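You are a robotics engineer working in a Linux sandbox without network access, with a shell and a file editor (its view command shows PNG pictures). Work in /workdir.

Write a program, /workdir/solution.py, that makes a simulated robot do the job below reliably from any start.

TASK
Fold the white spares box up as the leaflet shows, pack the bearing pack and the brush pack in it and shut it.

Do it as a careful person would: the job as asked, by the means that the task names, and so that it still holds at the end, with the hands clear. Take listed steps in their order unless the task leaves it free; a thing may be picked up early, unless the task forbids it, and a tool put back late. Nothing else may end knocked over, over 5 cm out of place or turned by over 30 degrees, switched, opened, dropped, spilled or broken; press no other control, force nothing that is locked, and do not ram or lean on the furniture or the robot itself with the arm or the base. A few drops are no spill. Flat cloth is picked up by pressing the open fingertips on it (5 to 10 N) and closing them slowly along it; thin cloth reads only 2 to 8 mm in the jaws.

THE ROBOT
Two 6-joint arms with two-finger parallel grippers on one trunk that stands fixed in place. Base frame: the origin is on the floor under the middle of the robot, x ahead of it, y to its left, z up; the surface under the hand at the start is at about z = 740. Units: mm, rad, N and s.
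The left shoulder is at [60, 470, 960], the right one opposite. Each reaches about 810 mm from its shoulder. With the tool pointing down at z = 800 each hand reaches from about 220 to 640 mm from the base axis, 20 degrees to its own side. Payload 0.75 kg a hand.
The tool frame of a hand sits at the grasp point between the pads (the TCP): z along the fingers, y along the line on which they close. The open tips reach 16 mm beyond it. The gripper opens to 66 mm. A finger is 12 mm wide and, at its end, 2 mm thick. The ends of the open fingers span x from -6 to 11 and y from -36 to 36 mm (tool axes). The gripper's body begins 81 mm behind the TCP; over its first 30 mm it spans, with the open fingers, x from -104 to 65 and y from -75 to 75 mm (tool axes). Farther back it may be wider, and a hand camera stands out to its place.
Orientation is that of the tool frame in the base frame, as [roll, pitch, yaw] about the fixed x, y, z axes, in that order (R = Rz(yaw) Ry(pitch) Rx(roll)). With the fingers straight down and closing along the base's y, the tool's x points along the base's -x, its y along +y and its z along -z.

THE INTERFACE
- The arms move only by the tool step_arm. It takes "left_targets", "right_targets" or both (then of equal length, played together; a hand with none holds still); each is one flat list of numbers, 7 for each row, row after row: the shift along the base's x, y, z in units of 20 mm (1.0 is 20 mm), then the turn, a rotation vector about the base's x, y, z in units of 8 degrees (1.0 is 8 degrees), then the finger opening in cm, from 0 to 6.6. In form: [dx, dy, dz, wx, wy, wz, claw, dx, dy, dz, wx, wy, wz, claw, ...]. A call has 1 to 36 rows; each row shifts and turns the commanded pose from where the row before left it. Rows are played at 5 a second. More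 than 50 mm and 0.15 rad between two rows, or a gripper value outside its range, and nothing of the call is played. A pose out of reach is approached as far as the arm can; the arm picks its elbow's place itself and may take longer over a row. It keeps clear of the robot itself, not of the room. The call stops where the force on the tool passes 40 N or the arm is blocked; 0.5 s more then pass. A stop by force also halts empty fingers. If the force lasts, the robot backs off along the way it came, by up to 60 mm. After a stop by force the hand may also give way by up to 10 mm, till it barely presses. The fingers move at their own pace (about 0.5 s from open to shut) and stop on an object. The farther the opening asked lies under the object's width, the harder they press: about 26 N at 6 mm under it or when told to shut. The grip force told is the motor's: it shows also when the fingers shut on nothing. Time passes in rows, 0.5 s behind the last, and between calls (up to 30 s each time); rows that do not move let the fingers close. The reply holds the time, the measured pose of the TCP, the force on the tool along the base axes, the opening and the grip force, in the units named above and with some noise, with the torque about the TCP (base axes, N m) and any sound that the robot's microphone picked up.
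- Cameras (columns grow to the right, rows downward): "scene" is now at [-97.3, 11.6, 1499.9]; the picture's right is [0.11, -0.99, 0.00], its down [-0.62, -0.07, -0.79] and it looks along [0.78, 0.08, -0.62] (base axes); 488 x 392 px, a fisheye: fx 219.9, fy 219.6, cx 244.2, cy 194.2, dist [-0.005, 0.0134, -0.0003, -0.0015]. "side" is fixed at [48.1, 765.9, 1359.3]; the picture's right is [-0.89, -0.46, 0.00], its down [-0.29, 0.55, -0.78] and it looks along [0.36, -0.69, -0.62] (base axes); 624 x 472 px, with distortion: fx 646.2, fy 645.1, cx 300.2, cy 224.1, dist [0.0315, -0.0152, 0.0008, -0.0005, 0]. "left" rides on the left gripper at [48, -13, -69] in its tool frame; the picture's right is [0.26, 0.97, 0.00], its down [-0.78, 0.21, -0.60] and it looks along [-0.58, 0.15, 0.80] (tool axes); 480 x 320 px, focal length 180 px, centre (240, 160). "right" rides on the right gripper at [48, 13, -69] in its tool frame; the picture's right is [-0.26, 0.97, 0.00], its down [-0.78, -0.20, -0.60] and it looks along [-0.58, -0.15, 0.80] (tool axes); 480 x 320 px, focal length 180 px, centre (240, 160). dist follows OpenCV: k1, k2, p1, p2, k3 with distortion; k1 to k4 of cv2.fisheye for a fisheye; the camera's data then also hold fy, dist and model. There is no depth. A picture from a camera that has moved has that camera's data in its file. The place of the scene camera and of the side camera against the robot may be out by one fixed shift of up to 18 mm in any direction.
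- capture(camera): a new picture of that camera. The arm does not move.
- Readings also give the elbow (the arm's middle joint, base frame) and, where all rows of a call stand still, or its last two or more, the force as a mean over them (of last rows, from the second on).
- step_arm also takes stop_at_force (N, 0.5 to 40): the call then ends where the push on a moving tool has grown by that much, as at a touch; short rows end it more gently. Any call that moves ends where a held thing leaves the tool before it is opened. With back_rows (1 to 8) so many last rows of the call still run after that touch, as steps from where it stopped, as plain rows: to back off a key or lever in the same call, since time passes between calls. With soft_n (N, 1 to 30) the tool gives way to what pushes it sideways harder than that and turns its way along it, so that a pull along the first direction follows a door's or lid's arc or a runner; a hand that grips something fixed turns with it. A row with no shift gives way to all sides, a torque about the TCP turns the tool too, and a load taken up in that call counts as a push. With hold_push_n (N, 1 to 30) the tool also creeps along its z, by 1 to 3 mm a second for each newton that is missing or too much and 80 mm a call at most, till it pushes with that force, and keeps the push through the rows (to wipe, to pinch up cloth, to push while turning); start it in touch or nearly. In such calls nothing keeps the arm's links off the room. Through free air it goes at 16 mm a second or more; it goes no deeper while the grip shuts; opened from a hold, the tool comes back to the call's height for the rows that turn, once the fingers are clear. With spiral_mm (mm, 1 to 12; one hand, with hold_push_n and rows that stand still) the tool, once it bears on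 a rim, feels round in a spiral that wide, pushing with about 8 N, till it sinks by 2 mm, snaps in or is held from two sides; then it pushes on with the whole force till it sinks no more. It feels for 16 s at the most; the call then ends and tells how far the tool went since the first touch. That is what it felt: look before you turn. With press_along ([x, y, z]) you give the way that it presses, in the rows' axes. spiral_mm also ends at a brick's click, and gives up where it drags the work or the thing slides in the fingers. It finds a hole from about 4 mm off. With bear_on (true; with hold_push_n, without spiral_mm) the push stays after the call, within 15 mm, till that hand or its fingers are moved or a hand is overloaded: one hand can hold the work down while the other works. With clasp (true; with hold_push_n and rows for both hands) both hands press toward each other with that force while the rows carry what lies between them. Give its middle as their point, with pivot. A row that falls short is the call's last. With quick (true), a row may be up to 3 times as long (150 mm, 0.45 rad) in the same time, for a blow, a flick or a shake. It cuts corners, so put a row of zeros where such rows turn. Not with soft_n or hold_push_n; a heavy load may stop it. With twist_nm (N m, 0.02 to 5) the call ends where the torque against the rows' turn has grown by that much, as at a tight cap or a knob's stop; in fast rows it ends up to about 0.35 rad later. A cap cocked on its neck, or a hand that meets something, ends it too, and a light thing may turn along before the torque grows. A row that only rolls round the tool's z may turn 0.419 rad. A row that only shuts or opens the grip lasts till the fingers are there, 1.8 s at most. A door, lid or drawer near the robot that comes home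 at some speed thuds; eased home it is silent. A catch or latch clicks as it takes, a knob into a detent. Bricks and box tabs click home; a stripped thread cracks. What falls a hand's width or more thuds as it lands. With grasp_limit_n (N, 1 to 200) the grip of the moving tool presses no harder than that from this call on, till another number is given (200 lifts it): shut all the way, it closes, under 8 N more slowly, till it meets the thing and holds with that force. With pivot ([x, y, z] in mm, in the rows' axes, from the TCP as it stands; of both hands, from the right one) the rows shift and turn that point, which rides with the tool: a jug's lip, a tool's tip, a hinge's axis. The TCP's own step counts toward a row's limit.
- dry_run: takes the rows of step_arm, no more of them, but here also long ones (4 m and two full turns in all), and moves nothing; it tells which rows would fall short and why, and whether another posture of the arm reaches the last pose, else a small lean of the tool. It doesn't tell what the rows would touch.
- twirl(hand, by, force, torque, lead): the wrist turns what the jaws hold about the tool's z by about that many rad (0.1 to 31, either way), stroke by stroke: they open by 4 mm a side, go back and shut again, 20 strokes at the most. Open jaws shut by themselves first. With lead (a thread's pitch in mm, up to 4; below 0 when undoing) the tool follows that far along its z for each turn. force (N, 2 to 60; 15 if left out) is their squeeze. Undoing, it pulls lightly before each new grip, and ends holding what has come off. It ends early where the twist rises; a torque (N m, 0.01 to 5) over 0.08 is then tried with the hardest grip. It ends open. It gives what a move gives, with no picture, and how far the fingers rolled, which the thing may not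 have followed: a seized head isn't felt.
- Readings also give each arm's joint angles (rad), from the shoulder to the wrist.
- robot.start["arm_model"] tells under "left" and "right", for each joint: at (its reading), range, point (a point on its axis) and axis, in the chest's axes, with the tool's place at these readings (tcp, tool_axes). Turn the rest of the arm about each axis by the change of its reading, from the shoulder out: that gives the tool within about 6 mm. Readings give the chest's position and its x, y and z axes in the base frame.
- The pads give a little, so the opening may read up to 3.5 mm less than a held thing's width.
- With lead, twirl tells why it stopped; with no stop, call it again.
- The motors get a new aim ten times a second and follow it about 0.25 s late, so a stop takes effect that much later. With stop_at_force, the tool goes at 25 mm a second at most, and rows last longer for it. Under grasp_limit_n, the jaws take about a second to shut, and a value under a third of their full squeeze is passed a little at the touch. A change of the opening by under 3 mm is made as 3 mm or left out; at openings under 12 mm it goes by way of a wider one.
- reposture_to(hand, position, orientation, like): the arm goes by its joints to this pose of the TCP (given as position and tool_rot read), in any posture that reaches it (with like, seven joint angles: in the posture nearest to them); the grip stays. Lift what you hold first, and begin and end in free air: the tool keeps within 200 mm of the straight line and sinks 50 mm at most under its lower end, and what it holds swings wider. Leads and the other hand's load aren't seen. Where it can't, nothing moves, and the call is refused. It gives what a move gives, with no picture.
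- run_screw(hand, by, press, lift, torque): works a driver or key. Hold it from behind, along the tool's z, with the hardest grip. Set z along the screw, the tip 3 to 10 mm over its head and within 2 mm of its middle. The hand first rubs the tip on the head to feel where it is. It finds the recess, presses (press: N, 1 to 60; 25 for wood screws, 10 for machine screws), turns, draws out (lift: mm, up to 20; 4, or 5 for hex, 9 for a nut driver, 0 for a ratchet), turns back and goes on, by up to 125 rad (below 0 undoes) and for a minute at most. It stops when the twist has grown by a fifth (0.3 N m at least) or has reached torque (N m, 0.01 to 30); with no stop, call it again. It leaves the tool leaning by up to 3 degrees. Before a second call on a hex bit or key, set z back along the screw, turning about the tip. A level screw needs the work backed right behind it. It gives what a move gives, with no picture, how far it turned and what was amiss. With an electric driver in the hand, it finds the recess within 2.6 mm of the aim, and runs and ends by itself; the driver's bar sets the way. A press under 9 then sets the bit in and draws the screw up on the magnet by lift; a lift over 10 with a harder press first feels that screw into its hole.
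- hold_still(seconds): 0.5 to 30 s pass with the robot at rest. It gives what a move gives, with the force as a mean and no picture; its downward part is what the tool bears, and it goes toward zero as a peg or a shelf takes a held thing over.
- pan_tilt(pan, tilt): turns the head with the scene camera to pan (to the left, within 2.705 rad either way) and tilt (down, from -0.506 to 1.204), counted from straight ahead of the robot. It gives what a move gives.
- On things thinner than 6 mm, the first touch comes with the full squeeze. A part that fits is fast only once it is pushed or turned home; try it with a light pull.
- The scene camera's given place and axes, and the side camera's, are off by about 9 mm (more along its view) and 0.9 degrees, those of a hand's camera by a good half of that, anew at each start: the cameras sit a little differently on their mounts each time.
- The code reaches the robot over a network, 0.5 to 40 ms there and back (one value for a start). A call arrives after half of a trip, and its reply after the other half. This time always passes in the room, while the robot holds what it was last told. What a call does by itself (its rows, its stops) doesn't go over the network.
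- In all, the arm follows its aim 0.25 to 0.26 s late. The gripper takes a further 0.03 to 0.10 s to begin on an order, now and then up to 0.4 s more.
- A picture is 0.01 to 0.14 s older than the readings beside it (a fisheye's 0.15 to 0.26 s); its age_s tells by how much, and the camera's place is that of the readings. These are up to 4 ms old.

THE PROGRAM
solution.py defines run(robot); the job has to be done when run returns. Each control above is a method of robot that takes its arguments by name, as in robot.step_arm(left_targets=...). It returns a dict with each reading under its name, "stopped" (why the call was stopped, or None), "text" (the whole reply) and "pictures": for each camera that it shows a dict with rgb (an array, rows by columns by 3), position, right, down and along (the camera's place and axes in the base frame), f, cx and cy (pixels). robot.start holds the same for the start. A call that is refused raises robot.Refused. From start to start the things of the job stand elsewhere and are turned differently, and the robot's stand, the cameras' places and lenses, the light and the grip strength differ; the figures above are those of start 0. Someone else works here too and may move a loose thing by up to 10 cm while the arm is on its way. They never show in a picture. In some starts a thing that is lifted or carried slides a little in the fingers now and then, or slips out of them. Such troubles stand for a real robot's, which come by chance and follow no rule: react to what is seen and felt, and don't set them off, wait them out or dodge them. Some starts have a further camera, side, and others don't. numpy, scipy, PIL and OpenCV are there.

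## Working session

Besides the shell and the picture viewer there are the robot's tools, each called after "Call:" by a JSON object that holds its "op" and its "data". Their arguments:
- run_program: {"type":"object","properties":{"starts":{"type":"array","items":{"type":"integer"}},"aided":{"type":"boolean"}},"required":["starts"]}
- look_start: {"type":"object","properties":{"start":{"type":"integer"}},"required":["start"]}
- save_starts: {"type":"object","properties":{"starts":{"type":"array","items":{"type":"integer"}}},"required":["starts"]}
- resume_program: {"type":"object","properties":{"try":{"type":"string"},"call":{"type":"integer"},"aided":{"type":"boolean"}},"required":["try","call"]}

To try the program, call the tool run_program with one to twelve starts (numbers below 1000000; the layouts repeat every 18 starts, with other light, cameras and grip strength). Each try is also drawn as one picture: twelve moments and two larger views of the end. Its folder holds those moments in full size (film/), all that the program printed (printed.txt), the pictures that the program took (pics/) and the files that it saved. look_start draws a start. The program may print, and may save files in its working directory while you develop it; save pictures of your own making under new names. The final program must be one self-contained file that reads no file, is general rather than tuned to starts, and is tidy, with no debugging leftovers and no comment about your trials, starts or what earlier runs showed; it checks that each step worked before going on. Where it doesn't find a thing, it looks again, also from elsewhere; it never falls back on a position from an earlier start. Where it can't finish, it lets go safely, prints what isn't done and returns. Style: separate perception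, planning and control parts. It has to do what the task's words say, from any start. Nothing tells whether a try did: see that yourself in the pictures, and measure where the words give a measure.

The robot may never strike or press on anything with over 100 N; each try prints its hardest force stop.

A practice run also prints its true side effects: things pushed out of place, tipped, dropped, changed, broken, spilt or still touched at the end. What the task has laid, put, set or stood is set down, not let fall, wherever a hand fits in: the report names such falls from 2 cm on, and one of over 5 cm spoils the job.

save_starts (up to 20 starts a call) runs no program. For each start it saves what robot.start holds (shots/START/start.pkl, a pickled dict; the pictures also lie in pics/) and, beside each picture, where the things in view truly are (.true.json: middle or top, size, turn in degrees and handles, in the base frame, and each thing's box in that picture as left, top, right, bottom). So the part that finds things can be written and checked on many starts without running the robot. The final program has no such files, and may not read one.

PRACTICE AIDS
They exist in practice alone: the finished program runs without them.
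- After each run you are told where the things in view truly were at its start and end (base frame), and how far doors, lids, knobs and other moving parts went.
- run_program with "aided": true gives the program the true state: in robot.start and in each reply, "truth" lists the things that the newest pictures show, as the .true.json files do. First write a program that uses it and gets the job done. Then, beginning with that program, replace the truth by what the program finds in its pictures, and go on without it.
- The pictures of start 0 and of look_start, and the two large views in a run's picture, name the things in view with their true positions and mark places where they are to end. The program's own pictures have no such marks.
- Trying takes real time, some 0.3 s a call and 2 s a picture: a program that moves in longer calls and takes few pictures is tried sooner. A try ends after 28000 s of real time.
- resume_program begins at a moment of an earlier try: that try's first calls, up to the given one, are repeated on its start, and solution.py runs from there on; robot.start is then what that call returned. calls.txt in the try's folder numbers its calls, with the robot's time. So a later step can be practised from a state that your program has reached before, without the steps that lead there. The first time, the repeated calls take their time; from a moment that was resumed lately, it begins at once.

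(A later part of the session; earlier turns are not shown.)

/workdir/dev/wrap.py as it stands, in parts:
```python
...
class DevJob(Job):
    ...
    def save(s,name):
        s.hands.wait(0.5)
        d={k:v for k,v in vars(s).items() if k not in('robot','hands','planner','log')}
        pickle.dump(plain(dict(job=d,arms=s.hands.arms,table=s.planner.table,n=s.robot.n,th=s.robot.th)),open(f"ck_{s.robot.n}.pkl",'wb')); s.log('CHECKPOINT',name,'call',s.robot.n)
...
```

View /workdir/tmp/m.png

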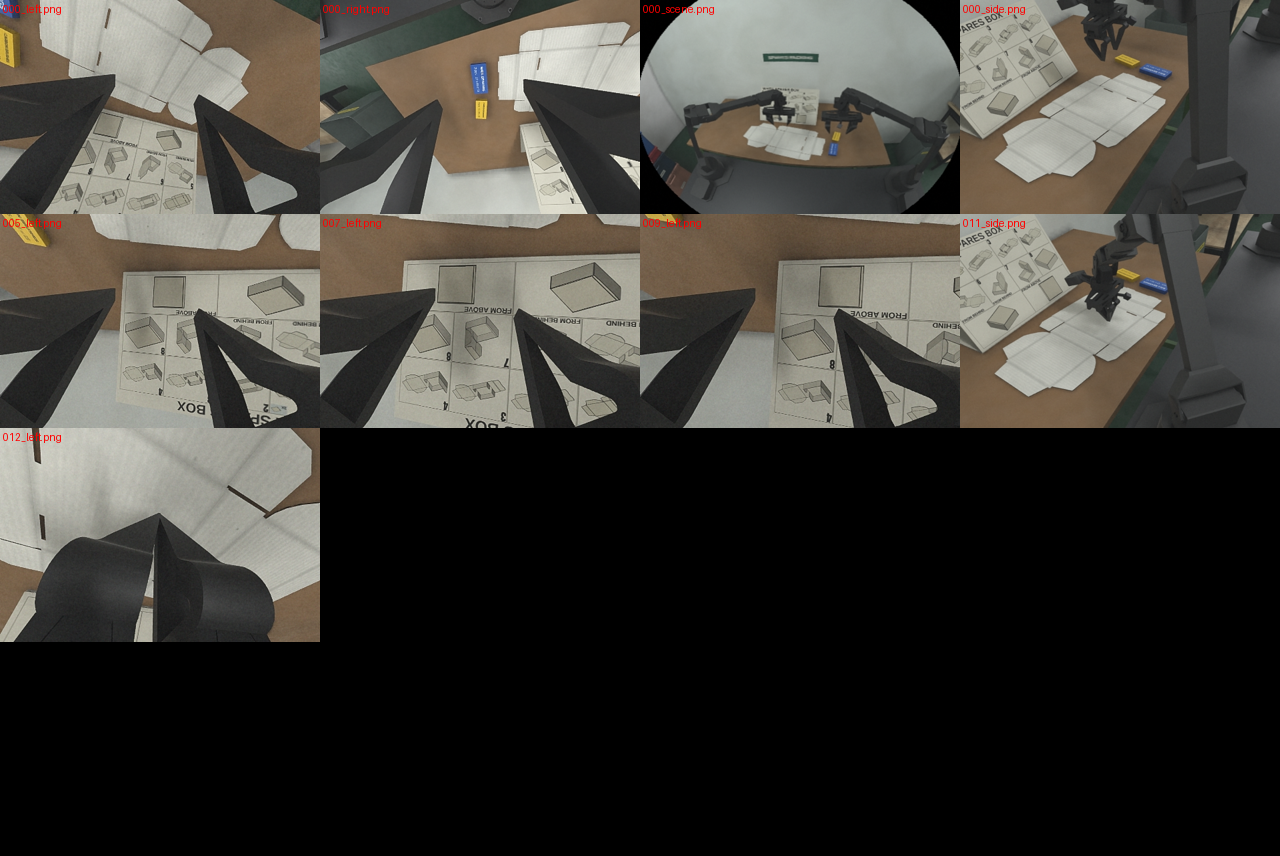

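```bash
cd /workdir && python - <<'EOF'
from PIL import Image
a=Image.open('runs/003_start0/pics/000_left.png').convert('RGB').crop((70,160,340,320)).rotate(180).resize((945,560),Image.LANCZOS)
b=Image.open('runs/003_start0/pics/011_side.png').convert('RGB').crop((0,0,240,280)).rotate(-25,Image.BICUBIC).resize((600,700),Image.LANCZOS)
M=Image.new('RGB',(1545,700)); M.paste(a,(0,0)); M.paste(b,(945,0)); M.save('tmp/m.png')
EOF
```

```text
(no output)
```

View /workdir/tmp/m.png

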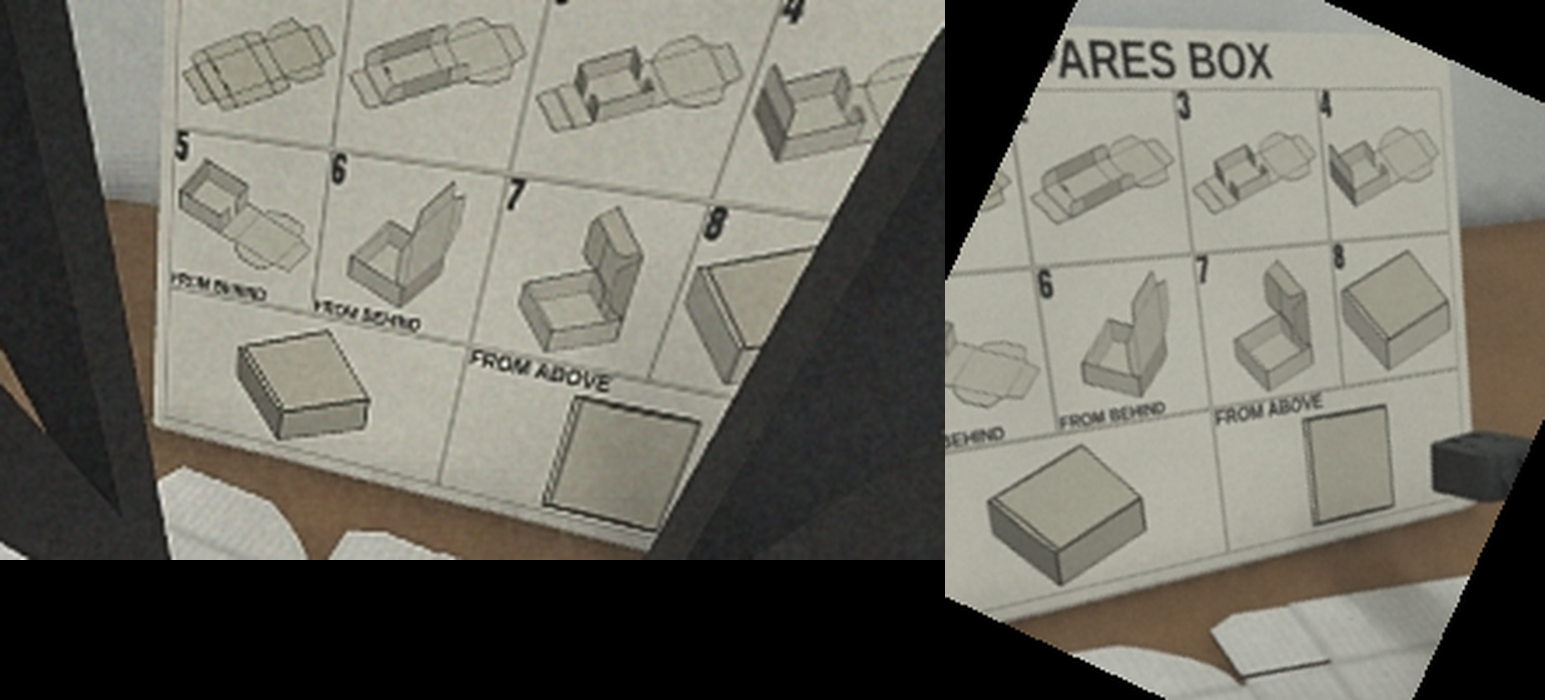

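```bash
cd /workdir && cp -r src old/src_v2 && cat src/a_model.py && sed -n 25,143p src/a_geometry.py; grep -h CHECKPOINT runs/054_start12[0245]/log.txt | grep -E "lid flap|back_wall"
```

```text
# ------------------------------------------------------------------------------------------------
# Models of the box, the packs and the hands
# ------------------------------------------------------------------------------------------------

TABLE_Z, BOARD, RIM_SPACING = 740.0, 2.9, 6.0
PACK_SIZES = {"bearing pack": np.array([100.0, 48.0, 17.0]), "brush pack": np.array([84.0, 42.0, 17.0])}


def mirrored(half):
    return half + [(-x, y) for x, y in half[::-1]]


class Panel:
    """One panel of the blank: its outline when flat, and the crease that joins it to its parent."""

    def __init__(self, parent, hinge, outward, outline, flip=(1, 1)):
        self.parent = parent
        self.hinge = np.r_[np.multiply(hinge, flip), BOARD / 2]
        self.outward = np.r_[np.multiply(outward, flip), 0.0]
        self.axis = np.cross(self.outward, Z)
        self.outline = np.multiply(outline, flip, dtype=float)[::flip[0] * flip[1]]
        self.depth = ((self.outline - self.hinge[:2]) @ self.outward[:2]).max()
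        self.sides = np.roll(self.outline, -1, 0) - self.outline
        self.normals = np.c_[self.sides[:, 1], -self.sides[:, 0]] / np.linalg.norm(self.sides, axis=1)[:, None]
        self.limits = (self.outline * self.normals).sum(1)

    def outside(self, points):
        """How far points of the flat blank lie outside the panel; negative inside."""
        return (points[..., :2] @ self.normals.T - self.limits).max(-1)


def blank_panels():
    """All panels, parents first. Outlines are convex and run counter-clockwise."""
    panels = {"floor": Panel(None, (0, 0), (1, 0), mirrored([(81.5, -81.6), (81.5, 81.6)]))}
    for name, hinge, outward, parent, half in (
            ("front wall", -81.6, -1, "floor", [(83, -136.7), (83, -81.6)]),
            ("wall top", -136.7, -1, "front wall", [(79.5, -143.4), (79.5, -136.7)]),
            ("inner wall", -143.4, -1, "wall top", [(76.5, -198), (79.5, -143.4)]),
            ("back wall", 81.6, 1, "floor", [(82, 81.6), (82, 136.5)]),
            ("lid", 136.5, 1, "back wall", [(77, 136.5), (77, 290)]),
            ("lid flap", 290, 1, "lid", [(73.5, 290), (61.5, 338)])):
        panels[name] = Panel(parent, (0, hinge), (0, outward), mirrored(half))
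    for side, x in (("left", -1), ("right", 1)):
        panels[f"{side} side"] = Panel(
            "floor", (81.5, 0), (1, 0), [(81.5, -79.5), (137.5, -79.5), (137.5, 79.5), (81.5, 79.5)], (x, 1))
        panels[f"{side} lid wing"] = Panel(
            "lid", (77, 214), (1, 0),
            [(77, 143), (90, 149), (100, 158), (112, 175), (124.5, 196), (124.5, 266), (77, 285)], (x, 1))
        panels[f"{side} tab"] = Panel(
            "inner wall", (44, -198), (0, -1), [(29, -201.5), (60, -201.5), (62, -198), (27, -198)], (x, 1))
        for end, y in (("front", -1), ("back", 1)):
            panels[f"{side} {end} ear"] = Panel(
                f"{side} side", (110, 78.3), (0, 1),
                [(85, 78.3), (135.5, 78.3), (135.5, 119), (125.5, 139), (85, 139)], (x, y))
    return panels


PANELS = blank_panels()


def lineage(name):
    """The panel and all panels between it and the floor."""
    return [name] + lineage(PANELS[name].parent) if name else []


def panel_poses(angles):
    """For each panel, the motion in the box frame that takes it from flat to these fold angles."""
    poses = {None: np.eye(4)}
    for name, panel in PANELS.items():
        poses[name] = poses[panel.parent]
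        if angles.get(name):
            rotation = turn(panel.axis * np.radians(angles[name]))
            poses[name] = poses[name] @ make_pose(rotation, panel.hinge - rotation @ panel.hinge)
    return poses


class Rim:
    """Points along a panel's outline, with their outward normals and whether the board is cut there."""

    def __init__(self, name):
        panel, points, normals = PANELS[name], [], []
        for start, side, normal in zip(panel.outline, panel.sides, panel.normals):
            length = np.linalg.norm(side)
            if length > 8:
                shares = np.linspace(3, length - 3, max(2, int(length / RIM_SPACING))) / length
                points += [np.r_[start + share * side, 0] for share in shares]
                normals += [np.r_[normal, 0]] * len(shares)
        self.points, self.normals = np.array(points), np.array(normals)
        beyond = self.points + 1.5 * self.normals
        self.cut = np.all([other.outside(beyond) > 0 for other in PANELS.values()], axis=0)


RIMS = {name: Rim(name) for name in PANELS}


class Box:
    """Where the box stands and how far each of its creases is folded."""

    def __init__(self, pose, angles=()):
        self.pose, self.angles = pose, dict.fromkeys(PANELS, 0.0)
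        self.angles.update(angles)

    def folded(self, angles):
        return Box(self.pose, {**self.angles, **angles})

    def corners(self):
        """Each panel's corners in the base frame."""
        poses = panel_poses(self.angles)
        return [apply(self.pose @ poses[name], np.c_[panel.outline, np.full(len(panel.outline), BOARD)])
                for name, panel in PANELS.items()]

    def rim_points(self, names=PANELS):
        poses = panel_poses(self.angles)
        return np.vstack([apply(self.pose @ poses[name], RIMS[name].points + Z * BOARD) for name in names])


def cuboid_corners(size):
    """The corners of a cuboid that stands centred on the origin."""
    return np.array(list(itertools.product((-0.5, 0.5), (-0.5, 0.5), (0, 1)))) * size


def hand_blocks(side, opening):
    """Blocks that enclose a hand, as (low corner, high corner) in the tool frame."""
    camera = -13 if side == "left" else 13
    blocks = [((-20, -77, 90), (28, 77, 116)), ((20, camera - 14, 83), (64, camera + 14, 112)),
              ((-42, -24, 100), (24, 24, 152)), ((-118, -26, 114), (-42, 26, 156)),
              ((-32, -32, 152), (32, 32, 235))]
    for low, high in ((0, 8), (8, 18), (18, 32), (32, 50), (50, 90)):
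        middle = (low + high) / 2
        wide, inner, outer = 6 + 0.33 * middle, opening / 2 + 0.085 * middle, opening / 2 + 2 + min(middle / 2, 25)
        blocks += [((-wide, inner, low), (wide, outer, high)), ((-wide, -outer, low), (wide, -inner, high))]
    return np.sort(np.array(blocks, float) * [1, 1, -1] + [0, 0, TIP_REACH], axis=1)


def outside_blocks(blocks, points):
    """The distance from each point to the nearest block; negative inside."""
    beyond = np.maximum(blocks[:, 0] - points[..., None, :], points[..., None, :] - blocks[:, 1])
    return (np.linalg.norm(np.maximum(beyond, 0), axis=-1) + np.minimum(beyond.max(-1), 0)).min(-1)


def block_points(blocks):
    """For each block, its corners and the middles between them."""
    shares = np.array(list(itertools.product((0, 0.5, 1), repeat=3)))
    return blocks[:, None, 0] + shares * (blocks[:, None, 1] - blocks[:, None, 0])
# ------------------------------------------------------------------------------------------------
# Geometry and arm kinematics
# ------------------------------------------------------------------------------------------------

def unit(vector):
    vector = np.asarray(vector, float)
    return vector / np.linalg.norm(vector)


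def turn(rotvec):
    return cv2.Rodrigues(np.asarray(rotvec, float))[0]


def rotvec_of(matrix):
    return Rotation.from_matrix(matrix).as_rotvec()


def wrap(angle):
    return (angle + np.pi) % (2 * np.pi) - np.pi


def between(first, last, share):
    return first + share * (last - first)


def make_pose(rotation=np.eye(3), position=(0, 0, 0)):
    pose = np.eye(4)
    pose[:3, :3], pose[:3, 3] = rotation, position
    return pose


def inverse(pose):
    return make_pose(pose[:3, :3].T, -pose[:3, :3].T @ pose[:3, 3])


def apply(pose, points):
    return np.asarray(points, float) @ pose[:3, :3].T + pose[:3, 3]


def nudged(pose, step):
    """The pose shifted by step[:3] and turned about its own origin by the vector step[3:]."""
    return make_pose(turn(step[3:]) @ pose[:3, :3], pose[:3, 3] + step[:3])


def step_between(start, end):
    return np.r_[end[:3, 3] - start[:3, 3], rotvec_of(end[:3, :3] @ start[:3, :3].T)]


def flat_pose(x, y, yaw, z):
    return make_pose(turn(Z * yaw), (x, y, z))


def yaw_of(pose):
    return np.arctan2(pose[1, 0], pose[0, 0])


def turned_like(pose, model):
    """The pose, or the pose turned half round, whichever is nearer to the model."""
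    return pose if pose[:3, 0] @ model[:3, 0] > 0 else pose @ flat_pose(0, 0, np.pi, 0)


SHOULDERS = {"left": np.array([60.0, 470.0, 960.0]), "right": np.array([60.0, -470.0, 960.0])}
JOINT_SIGNS = {"left": np.array([-1, 1, 1, -1, 1, -1]), "right": np.ones(6)}
JOINT_LOW = np.array([-3.054, -1.815, 0.035, -3.054, -1.832, -3.054])
JOINT_HIGH = np.array([3.054, 1.221, 3.106, 3.054, 2.199, 3.054])
UPPER_ARM, FOREARM, HAND_LENGTH = np.array([60.0, 0.0, 300.0]), 300.0, 199.8
TOOL_AXES = np.array([[0.0, 0.0, 1.0], [0.0, 1.0, 0.0], [-1.0, 0.0, 0.0]])
TIP_REACH = 16.0


def arm_chain(side, q):
    """The tool's pose, and each joint's axis and a point on it."""
    shoulder = SHOULDERS[side]
    waist = turn(Z * q[0])
    elbow = shoulder + waist @ turn(Y * q[1]) @ UPPER_ARM
    forearm = waist @ turn(Y * (q[1] + q[2] - np.pi / 2))
    wrist = elbow + forearm[:, 0] * FOREARM
    rolled = forearm @ turn(X * q[3])
    tool = rolled @ turn(Y * q[4]) @ turn(X * q[5]) @ TOOL_AXES
    axes = np.array([Z, waist[:, 1], waist[:, 1], forearm[:, 0], rolled[:, 1], tool[:, 2]])
    points = np.array([shoulder, shoulder, elbow, wrist, wrist, wrist])
    return make_pose(tool, wrist + tool[:, 2] * HAND_LENGTH), axes, points


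def tool_pose(side, q):
    return arm_chain(side, q)[0]


def joint_angles(side, pose, like=None):
    """Inverse kinematics with the elbow up; None where the wrist is out of reach."""
    wrist = pose[:3, 3] - pose[:3, 2] * HAND_LENGTH - SHOULDERS[side]
    upper, out, far = np.linalg.norm(UPPER_ARM), np.hypot(*wrist[:2]), np.linalg.norm(wrist)
    cosine = (upper ** 2 + far ** 2 - FOREARM ** 2) / (2 * upper * far)
    if abs(cosine) > 1:
        return None
    heading = np.arctan2(wrist[1], wrist[0])
    rise = np.arctan2(wrist[2], out) + np.arccos(cosine)
    lean = np.pi / 2 - rise - np.arctan2(UPPER_ARM[0], UPPER_ARM[2])
    dip = -np.arctan2(wrist[2] - upper * np.sin(rise), out - upper * np.cos(rise))
    rest = (turn(Z * heading) @ turn(Y * dip)).T @ pose[:3, :3] @ TOOL_AXES.T
    q = np.array([heading, lean, dip - lean + np.pi / 2, np.arctan2(rest[1, 0], -rest[2, 0]),
                  np.arccos(np.clip(rest[0, 0], -1, 1)), np.arctan2(rest[0, 1], rest[0, 2])])
    if like is not None:
        flipped = np.r_[q[:3], wrap(q[3] + np.pi), -q[4], wrap(q[5] + np.pi)]
        if np.abs(flipped - like).sum() < np.abs(q - like).sum():
            return flipped
    return q


def tip_pose(tip, along, across):
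    """The tool's pose with the fingertips at tip, the fingers along one way and closing across."""
    along = unit(along)
    across = unit(across - along * np.dot(across, along))
    rotation = np.column_stack([np.cross(across, along), across, along])
    return make_pose(rotation, np.asarray(tip, float) - TIP_REACH * along)


def tip_of(pose):
    return pose[:3, 3] + TIP_REACH * pose[:3, 2]
#358 t679 r856 CHECKPOINT fold lid flap 69 7 call 358
#518 t1004 r1227 CHECKPOINT fold_back_wall  call 518
#377 t711 r932 CHECKPOINT fold lid flap 69 7 call 377
#534 t1036 r1330 CHECKPOINT fold_back_wall  call 534
#336 t616 r780 CHECKPOINT fold lid flap 69 7 call 336
#487 t939 r1149 CHECKPOINT fold_back_wall  call 487
#345 t627 r778 CHECKPOINT fold lid flap 69 7 call 345
#486 t926 r1116 CHECKPOINT fold_back_wall  call 486
```

```bash
cd /workdir && cat dev/rehearse.py; grep -n "def best_folds" -A32 src/b_perception.py; grep -n "^class Fit" -A75 src/b_perception.py
```

```text
import sys; sys.path.insert(0,'/workdir/dev')
from lib import *
import camlib
class FakeRobot:
    Refused=KeyError
    def __init__(s,start): s.start=start
    def __getattr__(s,n): raise RuntimeError('robot call '+n)
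def surface(box):
    return box.rim_points()
class Dry(Job):
    verbose=False
    def __init__(s,i):
        st=camlib.load(i); super().__init__(FakeRobot(st)); th=camlib.truth(i)
        s.box=Box(camlib.boxT(th)); v=View(st['pictures']['scene']); b,_=find_box(v,s.box,[yaw_of(s.box.pose)])
        v.pose=nudged(v.pose,np.r_[s.box.pose[:3,3]-b.pose[:3,3],0,0,0]); Fit([v],s.box,1e-3,{},6); v.balance_on(s.box)
        s.planner.table=Table(v,s.box); s.packs={n:flat_pose(*th[n]['centre'][:2],np.radians(th[n]['yaw']),740) for n in PACK_SIZES}
        s.hands.move=s.move; s.hands.wait=s.wait; s.hands.close_in=lambda *a,**k:None; s.t=0; s.out=[]; s.tag=''; s.inbox=set(); s.warn={}
        for h in SIDES:
            a=s.hands[h]; a.q=a.goal=a.joints_for(RESTS[h].pose); a.settle_aim=lambda x:None; a.trim_push=lambda:None
    def wait(s,t): s.t+=t
    def move(s,free=True,options=None,**paths):
        n=0
        for h,p in paths.items():
            a=s.hands[h]; steps=Hands.steps(a,p); n=max(n,len(steps)); p=p if isinstance(p,list) else [p]
            if p[0].by_joints:
                rim=surface(s.box); o=s.hands[other(h)]; oh=s.planner.hand(other(h),o.goal,o.grip)
                for q,g,_,_ in steps:
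                    hd=s.planner.hand(h,q,g); c=outside_blocks(hd[1],apply(inverse(hd[0]),rim)).min(); z=hd[2][:,2].min()-740
                    for k,v,lim in (('box',c,12),('table',z,25),('room',s.planner.room_margin(hd),0),('hands',s.planner.gap_between(hd,oh),10)):
                        if v<lim: key=(s.tag,h[0],k); s.warn[key]=min(s.warn.get(key,99),round(v))
            a.goal,a.grip,a.push,a.drive=steps[-1]; a.q=a.goal; a.width=a.grip
        s.t+=0.2*n+0.55
        return True
    def perform(s,moves,frame=None):
        moves=[copy.copy(m) for m in moves]
        for m in moves: m.width=None
        super().perform(moves,frame)
    def view(s,c): s.t+=0.3; return None
    def confirm(s,side): pass
    def look(s,unsure=None,thorough=False): s.close_view(list(unsure or {}))
    def locate_pack(s,n): s.go_to_rest(*SIDES); return s.packs[n]
    def carry_pack(s,name,pose,goal,height):
        t=s.tag; s.tag='carry'; s.cur=pose; super().carry_pack(name,pose,goal,height); s.packs[name]=s.planner.pack_hold(name,pose,goal,height)[1]; s.out.append(name[:2]+str(s.planner.pack_hold(name,pose,goal,height)[0])+pstr(s.packs[name])); s.tag=t
        if height>60: s.inbox.add(name)
    def is_packed(s,n): return n in s.inbox
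    def shift_box(s,goal,*a):
        s.out.append(f'[{s.tag}>{goal[0,3]:.0f},{goal[1,3]:.0f},{np.degrees(yaw_of(goal)):.0f}]'); super().shift_box(goal,*a)
    def let_go(s): s.out.append('LETGO'); s.go_to_rest(*SIDES)
    def achieve(s,what,done,attempt,*a,**k):
        s.tag=next((SHORT[n] for n in sorted(SHORT,key=len,reverse=True) if n in what),what[4:12])+('^' if 'lift' in what else '')
        def att(c):
            try:
                attempt(c)
                if 'front wall' in what: s.locked=LOCKED_FOLDS; s.box=s.box.folded(LOCKED_FOLDS)
            except Failure as e: s.out.append(f'!{s.tag}:{e}'); raise
        super().achieve(what,done,att,*a,**k)
G=Job.carry_pack.__globals__
if __name__=='__main__':
    for i in map(int,sys.argv[1:] or range(18)):
        d=Dry(i); G['find_pack']=lambda *a:d.cur; t=time.process_time(); T=d.planner.table
        print(i,pstr(d.box.pose),'near',T.near,'right',T.right,'far',T.far.min(),end=' ')
        st=d.stages()[1:]; d.stages=lambda:st; d.do_all(); print('sim %.0fs cpu %.0fs'%(d.t,time.process_time()-t),' '.join(d.out)); print('    ',' '.join(f'{a}/{h}/{k}={v}' for (a,h,k),v in d.warn.items()),flush=True)
298:def best_folds(views, box, ranges):
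299-    """The angles within these ranges at which the box explains the views best, and their lead over others."""
300-    grid = np.array(list(itertools.product(*(np.arange(low, high + 1, 2.0 + len(ranges))
301-                                             for low, high in ranges.values()))))
302-    scores = np.array([sum(Edges(view, box.folded(dict(zip(ranges, angles))), 3).evidence() for view in views)
303-                       for angles in grid])
304-    scores -= np.minimum(np.abs(grid - [box.angles[name] for name in ranges]).max(1) / 4, 6)
305-    best = grid[scores.argmax()]
306-    return dict(zip(ranges, best)), scores.max() - scores[np.abs(grid - best).max(1) > 10].max()
307-
308-
309-def calibrate(sightings, box, calibrations):
310-    """Fits both arms' calibrations and the box's pose to (side, joints, camera pose, information)."""
311-    count = len(CALIBRATION_SPREAD)
312-    wobble = np.diag(np.array([0.5] * 3 + [0.003] * 3) ** 2)
313-    weights = [np.linalg.cholesky(np.linalg.inv(0.5 * np.linalg.inv(information) + wobble)).T
314-               for *_, information in sightings]
315-
316-    def unpack(values):
317-        arms = {side: values[4 + k * count:4 + (k + 1) * count] * CALIBRATION_SPREAD
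318-                for k, side in enumerate(SIDES)}
319-        return flat_pose(values[0], values[1], values[2] / 200, values[3]), arms
320-
321-    def misses(values):
322-        pose, arms = unpack(values)
323-        to_box = inverse(pose)
324-        seen = [weight @ step_between(camera, to_box @ true_camera_pose(side, q, arms[side]))
325-                for (side, q, camera, _), weight in zip(sightings, weights)]
326-        return np.concatenate([*seen, values[4:], (values[:2] - box[:2, 3]) / 15, [(values[3] - TABLE_Z) / 2]])
327-
328-    start = np.concatenate([[box[0, 3], box[1, 3], yaw_of(box) * 200, box[2, 3]],
329-                            *(calibrations[side] / CALIBRATION_SPREAD for side in SIDES)])
330-    fit = least_squares(misses, start, loss="soft_l1", f_scale=2.0, max_nfev=12, x_scale="jac")
236:class Fit:
237-    """The box and the views' cameras, moved till the model's edges lie on those in the pictures.
238-
239-    The spreads tell how far the box's place, each named fold and the cameras may be off.
240-    The views' poses are changed in place.
241-    """
242-
243-    def __init__(self, views, box, place_spread, fold_spreads, camera_spread):
244-        self.box, self.names = box, list(fold_spreads)
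245-        self.shared = 3 + len(self.names)
246-        self.spreads = np.r_[place_spread, place_spread, place_spread / 200, list(fold_spreads.values()),
247-                             np.tile(camera_spread * np.array([1, 1, 1, 0.004, 0.004, 0.004]), len(views))]
248-        self.change = np.zeros(len(self.spreads))
249-        widest = max(place_spread, camera_spread, *fold_spreads.values())
250-        for reach in (36, 26, 18, 12, 8, 5, 3, 3):
251-            if reach <= max(2.5 * widest, 5):
252-                self.improve(views, reach)
253-        self.edges = [Edges(view, self.box, 3) for view in views]
254-        self.agreeing = sum(len(set(edges.cells(edges.agreeing))) for edges in self.edges)
255-        self.opposing = sum(len(set(edges.cells(edges.opposing))) for edges in self.edges)
256-
257-    def good(self, doubt=0.4):
258-        """Whether enough edges agree, and at most this share of that number is missing."""
259-        return self.agreeing >= 30 and self.opposing < doubt * self.agreeing
260-
261-    def improve(self, views, reach):
262-        slopes, shifts = [], []
263-        for index, view in enumerate(views):
264-            edges = Edges(view, self.box, reach)
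265-            own = edges.slopes(self.names)[edges.found]
266-            rows = np.zeros((len(own), len(self.spreads)))
267-            rows[:, :self.shared] = own[:, :-6]
268-            rows[:, self.shared + 6 * index:][:, :6] = own[:, -6:]
269-            slopes.append(rows * self.spreads)
270-            shifts.append(edges.shift[edges.found])
271-        slopes, shifts = np.vstack(slopes), np.concatenate(shifts)
272-        step = np.zeros(len(self.spreads))
273-        for scale in np.geomspace(reach / 2, max(0.6, reach / 6), 5):
274-            weighted = slopes.T / (1 + ((shifts - slopes @ step) / scale) ** 2) / max(1, scale) ** 2
275-            self.information = weighted @ slopes + np.eye(len(step))
276-            step = np.linalg.solve(self.information, weighted @ shifts - self.change)
277-        self.change += step
278-        step = step * self.spreads
279-        for view, nudge in zip(views, step[self.shared:].reshape(-1, 6)):
280-            view.pose = self.box.pose @ nudged(inverse(self.box.pose) @ view.pose, nudge)
281-        self.box = Box(self.box.pose @ flat_pose(*step[:3], 0), self.box.angles)
282-        for name, more in zip(self.names, step[3:]):
283-            self.box.angles[name] += more
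284-
285-    def seen_from(self, view, camera, spot):
286-        """The box's level pose if the view was taken from this camera pose, true near a spot on the table."""
287-        tilted = camera @ inverse(view.pose) @ self.box.pose
288-        local = apply(inverse(self.box.pose), spot)
289-        pose = flat_pose(0, 0, yaw_of(tilted), self.box.pose[2, 3])
290-        pose[:2, 3] = (apply(tilted, local) - apply(pose, local))[:2]
291-        return pose
292-
293-    def camera_information(self):
294-        """What the last view alone tells about its camera's pose."""
295-        return (self.information[-6:, -6:] - 0.99 * np.eye(6)) / np.outer(self.spreads[-6:], self.spreads[-6:])
296-
297-
298-def best_folds(views, box, ranges):
299-    """The angles within these ranges at which the box explains the views best, and their lead over others."""
300-    grid = np.array(list(itertools.product(*(np.arange(low, high + 1, 2.0 + len(ranges))
301-                                             for low, high in ranges.values()))))
302-    scores = np.array([sum(Edges(view, box.folded(dict(zip(ranges, angles))), 3).evidence() for view in views)
303-                       for angles in grid])
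304-    scores -= np.minimum(np.abs(grid - [box.angles[name] for name in ranges]).max(1) / 4, 6)
305-    best = grid[scores.argmax()]
306-    return dict(zip(ranges, best)), scores.max() - scores[np.abs(grid - best).max(1) > 10].max()
307-
308-
309-def calibrate(sightings, box, calibrations):
310-    """Fits both arms' calibrations and the box's pose to (side, joints, camera pose, information)."""
311-    count = len(CALIBRATION_SPREAD)
```

```bash
cd /workdir && ls && wc -l src/*.py && diff -q solution.py tmp/final_v2.py; cat src/a_geometry.py src/a_model.py
```

```text
dev
old
pics
runs
shots
solution.py
src
start0
tmp
  143 src/a_geometry.py
  146 src/a_model.py
  393 src/b_perception.py
  219 src/c_control.py
  517 src/d_planning.py
  496 src/e_job.py
 1914 total
"""Folds the white spares box, packs the bearing pack and the brush pack in it and shuts it.

Units are mm, rad and N; names that end in _deg and the box's fold angles are in degrees.
The box frame has its origin on the table under the middle of the box's floor, with x toward
the box's right side, y toward its lid and z up.
"""
import contextlib
import copy
import itertools

import cv2
import numpy as np
from scipy.ndimage import map_coordinates
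from scipy.optimize import least_squares
from scipy.spatial.transform import Rotation

SIDES = ("left", "right")
X, Y, Z = np.eye(3)


class Failure(Exception):
    """A step of the job that could not be done."""


# ------------------------------------------------------------------------------------------------
# Geometry and arm kinematics
# ------------------------------------------------------------------------------------------------

def unit(vector):
    vector = np.asarray(vector, float)
    return vector / np.linalg.norm(vector)


def turn(rotvec):
    return cv2.Rodrigues(np.asarray(rotvec, float))[0]


def rotvec_of(matrix):
    return Rotation.from_matrix(matrix).as_rotvec()


def wrap(angle):
    return (angle + np.pi) % (2 * np.pi) - np.pi


def between(first, last, share):
    return first + share * (last - first)


def make_pose(rotation=np.eye(3), position=(0, 0, 0)):
    pose = np.eye(4)
    pose[:3, :3], pose[:3, 3] = rotation, position
    return pose


def inverse(pose):
    return make_pose(pose[:3, :3].T, -pose[:3, :3].T @ pose[:3, 3])


def apply(pose, points):
    return np.asarray(points, float) @ pose[:3, :3].T + pose[:3, 3]


def nudged(pose, step):
    """The pose shifted by step[:3] and turned about its own origin by the vector step[3:]."""
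    return make_pose(turn(step[3:]) @ pose[:3, :3], pose[:3, 3] + step[:3])


def step_between(start, end):
    return np.r_[end[:3, 3] - start[:3, 3], rotvec_of(end[:3, :3] @ start[:3, :3].T)]


def flat_pose(x, y, yaw, z):
    return make_pose(turn(Z * yaw), (x, y, z))


def yaw_of(pose):
    return np.arctan2(pose[1, 0], pose[0, 0])


def turned_like(pose, model):
    """The pose, or the pose turned half round, whichever is nearer to the model."""
    return pose if pose[:3, 0] @ model[:3, 0] > 0 else pose @ flat_pose(0, 0, np.pi, 0)


SHOULDERS = {"left": np.array([60.0, 470.0, 960.0]), "right": np.array([60.0, -470.0, 960.0])}
JOINT_SIGNS = {"left": np.array([-1, 1, 1, -1, 1, -1]), "right": np.ones(6)}
JOINT_LOW = np.array([-3.054, -1.815, 0.035, -3.054, -1.832, -3.054])
JOINT_HIGH = np.array([3.054, 1.221, 3.106, 3.054, 2.199, 3.054])
UPPER_ARM, FOREARM, HAND_LENGTH = np.array([60.0, 0.0, 300.0]), 300.0, 199.8
TOOL_AXES = np.array([[0.0, 0.0, 1.0], [0.0, 1.0, 0.0], [-1.0, 0.0, 0.0]])
TIP_REACH = 16.0


def arm_chain(side, q):
    """The tool's pose, and each joint's axis and a point on it."""
    shoulder = SHOULDERS[side]
    waist = turn(Z * q[0])
    elbow = shoulder + waist @ turn(Y * q[1]) @ UPPER_ARM
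    forearm = waist @ turn(Y * (q[1] + q[2] - np.pi / 2))
    wrist = elbow + forearm[:, 0] * FOREARM
    rolled = forearm @ turn(X * q[3])
    tool = rolled @ turn(Y * q[4]) @ turn(X * q[5]) @ TOOL_AXES
    axes = np.array([Z, waist[:, 1], waist[:, 1], forearm[:, 0], rolled[:, 1], tool[:, 2]])
    points = np.array([shoulder, shoulder, elbow, wrist, wrist, wrist])
    return make_pose(tool, wrist + tool[:, 2] * HAND_LENGTH), axes, points


def tool_pose(side, q):
    return arm_chain(side, q)[0]


def joint_angles(side, pose, like=None):
    """Inverse kinematics with the elbow up; None where the wrist is out of reach."""
    wrist = pose[:3, 3] - pose[:3, 2] * HAND_LENGTH - SHOULDERS[side]
    upper, out, far = np.linalg.norm(UPPER_ARM), np.hypot(*wrist[:2]), np.linalg.norm(wrist)
    cosine = (upper ** 2 + far ** 2 - FOREARM ** 2) / (2 * upper * far)
    if abs(cosine) > 1:
        return None
    heading = np.arctan2(wrist[1], wrist[0])
    rise = np.arctan2(wrist[2], out) + np.arccos(cosine)
    lean = np.pi / 2 - rise - np.arctan2(UPPER_ARM[0], UPPER_ARM[2])
    dip = -np.arctan2(wrist[2] - upper * np.sin(rise), out - upper * np.cos(rise))
    rest = (turn(Z * heading) @ turn(Y * dip)).T @ pose[:3, :3] @ TOOL_AXES.T
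    q = np.array([heading, lean, dip - lean + np.pi / 2, np.arctan2(rest[1, 0], -rest[2, 0]),
                  np.arccos(np.clip(rest[0, 0], -1, 1)), np.arctan2(rest[0, 1], rest[0, 2])])
    if like is not None:
        flipped = np.r_[q[:3], wrap(q[3] + np.pi), -q[4], wrap(q[5] + np.pi)]
        if np.abs(flipped - like).sum() < np.abs(q - like).sum():
            return flipped
    return q


def tip_pose(tip, along, across):
    """The tool's pose with the fingertips at tip, the fingers along one way and closing across."""
    along = unit(along)
    across = unit(across - along * np.dot(across, along))
    rotation = np.column_stack([np.cross(across, along), across, along])
    return make_pose(rotation, np.asarray(tip, float) - TIP_REACH * along)


def tip_of(pose):
    return pose[:3, 3] + TIP_REACH * pose[:3, 2]


# ------------------------------------------------------------------------------------------------
# Models of the box, the packs and the hands
# ------------------------------------------------------------------------------------------------

TABLE_Z, BOARD, RIM_SPACING = 740.0, 2.9, 6.0
PACK_SIZES = {"bearing pack": np.array([100.0, 48.0, 17.0]), "brush pack": np.array([84.0, 42.0, 17.0])}


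def mirrored(half):
    return half + [(-x, y) for x, y in half[::-1]]


class Panel:
    """One panel of the blank: its outline when flat, and the crease that joins it to its parent."""

    def __init__(self, parent, hinge, outward, outline, flip=(1, 1)):
        self.parent = parent
        self.hinge = np.r_[np.multiply(hinge, flip), BOARD / 2]
        self.outward = np.r_[np.multiply(outward, flip), 0.0]
        self.axis = np.cross(self.outward, Z)
        self.outline = np.multiply(outline, flip, dtype=float)[::flip[0] * flip[1]]
        self.depth = ((self.outline - self.hinge[:2]) @ self.outward[:2]).max()
        self.sides = np.roll(self.outline, -1, 0) - self.outline
        self.normals = np.c_[self.sides[:, 1], -self.sides[:, 0]] / np.linalg.norm(self.sides, axis=1)[:, None]
        self.limits = (self.outline * self.normals).sum(1)

    def outside(self, points):
        """How far points of the flat blank lie outside the panel; negative inside."""
        return (points[..., :2] @ self.normals.T - self.limits).max(-1)


def blank_panels():
    """All panels, parents first. Outlines are convex and run counter-clockwise."""
    panels = {"floor": Panel(None, (0, 0), (1, 0), mirrored([(81.5, -81.6), (81.5, 81.6)]))}
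    for name, hinge, outward, parent, half in (
            ("front wall", -81.6, -1, "floor", [(83, -136.7), (83, -81.6)]),
            ("wall top", -136.7, -1, "front wall", [(79.5, -143.4), (79.5, -136.7)]),
            ("inner wall", -143.4, -1, "wall top", [(76.5, -198), (79.5, -143.4)]),
            ("back wall", 81.6, 1, "floor", [(82, 81.6), (82, 136.5)]),
            ("lid", 136.5, 1, "back wall", [(77, 136.5), (77, 290)]),
            ("lid flap", 290, 1, "lid", [(73.5, 290), (61.5, 338)])):
        panels[name] = Panel(parent, (0, hinge), (0, outward), mirrored(half))
    for side, x in (("left", -1), ("right", 1)):
        panels[f"{side} side"] = Panel(
            "floor", (81.5, 0), (1, 0), [(81.5, -79.5), (137.5, -79.5), (137.5, 79.5), (81.5, 79.5)], (x, 1))
        panels[f"{side} lid wing"] = Panel(
            "lid", (77, 214), (1, 0),
            [(77, 143), (90, 149), (100, 158), (112, 175), (124.5, 196), (124.5, 266), (77, 285)], (x, 1))
        panels[f"{side} tab"] = Panel(
            "inner wall", (44, -198), (0, -1), [(29, -201.5), (60, -201.5), (62, -198), (27, -198)], (x, 1))
        for end, y in (("front", -1), ("back", 1)):
            panels[f"{side} {end} ear"] = Panel(
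                f"{side} side", (110, 78.3), (0, 1),
                [(85, 78.3), (135.5, 78.3), (135.5, 119), (125.5, 139), (85, 139)], (x, y))
    return panels


PANELS = blank_panels()


def lineage(name):
    """The panel and all panels between it and the floor."""
    return [name] + lineage(PANELS[name].parent) if name else []


def panel_poses(angles):
    """For each panel, the motion in the box frame that takes it from flat to these fold angles."""
    poses = {None: np.eye(4)}
    for name, panel in PANELS.items():
        poses[name] = poses[panel.parent]
        if angles.get(name):
            rotation = turn(panel.axis * np.radians(angles[name]))
            poses[name] = poses[name] @ make_pose(rotation, panel.hinge - rotation @ panel.hinge)
    return poses


class Rim:
    """Points along a panel's outline, with their outward normals and whether the board is cut there."""

    def __init__(self, name):
        panel, points, normals = PANELS[name], [], []
        for start, side, normal in zip(panel.outline, panel.sides, panel.normals):
            length = np.linalg.norm(side)
            if length > 8:
                shares = np.linspace(3, length - 3, max(2, int(length / RIM_SPACING))) / length
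                points += [np.r_[start + share * side, 0] for share in shares]
                normals += [np.r_[normal, 0]] * len(shares)
        self.points, self.normals = np.array(points), np.array(normals)
        beyond = self.points + 1.5 * self.normals
        self.cut = np.all([other.outside(beyond) > 0 for other in PANELS.values()], axis=0)


RIMS = {name: Rim(name) for name in PANELS}


class Box:
    """Where the box stands and how far each of its creases is folded."""

    def __init__(self, pose, angles=()):
        self.pose, self.angles = pose, dict.fromkeys(PANELS, 0.0)
        self.angles.update(angles)

    def folded(self, angles):
        return Box(self.pose, {**self.angles, **angles})

    def corners(self):
        """Each panel's corners in the base frame."""
        poses = panel_poses(self.angles)
        return [apply(self.pose @ poses[name], np.c_[panel.outline, np.full(len(panel.outline), BOARD)])
                for name, panel in PANELS.items()]

    def rim_points(self, names=PANELS):
        poses = panel_poses(self.angles)
        return np.vstack([apply(self.pose @ poses[name], RIMS[name].points + Z * BOARD) for name in names])


def cuboid_corners(size):
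    """The corners of a cuboid that stands centred on the origin."""
    return np.array(list(itertools.product((-0.5, 0.5), (-0.5, 0.5), (0, 1)))) * size


def hand_blocks(side, opening):
    """Blocks that enclose a hand, as (low corner, high corner) in the tool frame."""
    camera = -13 if side == "left" else 13
    blocks = [((-20, -77, 90), (28, 77, 116)), ((20, camera - 14, 83), (64, camera + 14, 112)),
              ((-42, -24, 100), (24, 24, 152)), ((-118, -26, 114), (-42, 26, 156)),
              ((-32, -32, 152), (32, 32, 235))]
    for low, high in ((0, 8), (8, 18), (18, 32), (32, 50), (50, 90)):
        middle = (low + high) / 2
        wide, inner, outer = 6 + 0.33 * middle, opening / 2 + 0.085 * middle, opening / 2 + 2 + min(middle / 2, 25)
        blocks += [((-wide, inner, low), (wide, outer, high)), ((-wide, -outer, low), (wide, -inner, high))]
    return np.sort(np.array(blocks, float) * [1, 1, -1] + [0, 0, TIP_REACH], axis=1)


def outside_blocks(blocks, points):
    """The distance from each point to the nearest block; negative inside."""
    beyond = np.maximum(blocks[:, 0] - points[..., None, :], points[..., None, :] - blocks[:, 1])
    return (np.linalg.norm(np.maximum(beyond, 0), axis=-1) + np.minimum(beyond.max(-1), 0)).min(-1)


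def block_points(blocks):
    """For each block, its corners and the middles between them."""
    shares = np.array(list(itertools.product((0, 0.5, 1), repeat=3)))
    return blocks[:, None, 0] + shares * (blocks[:, None, 1] - blocks[:, None, 0])
```

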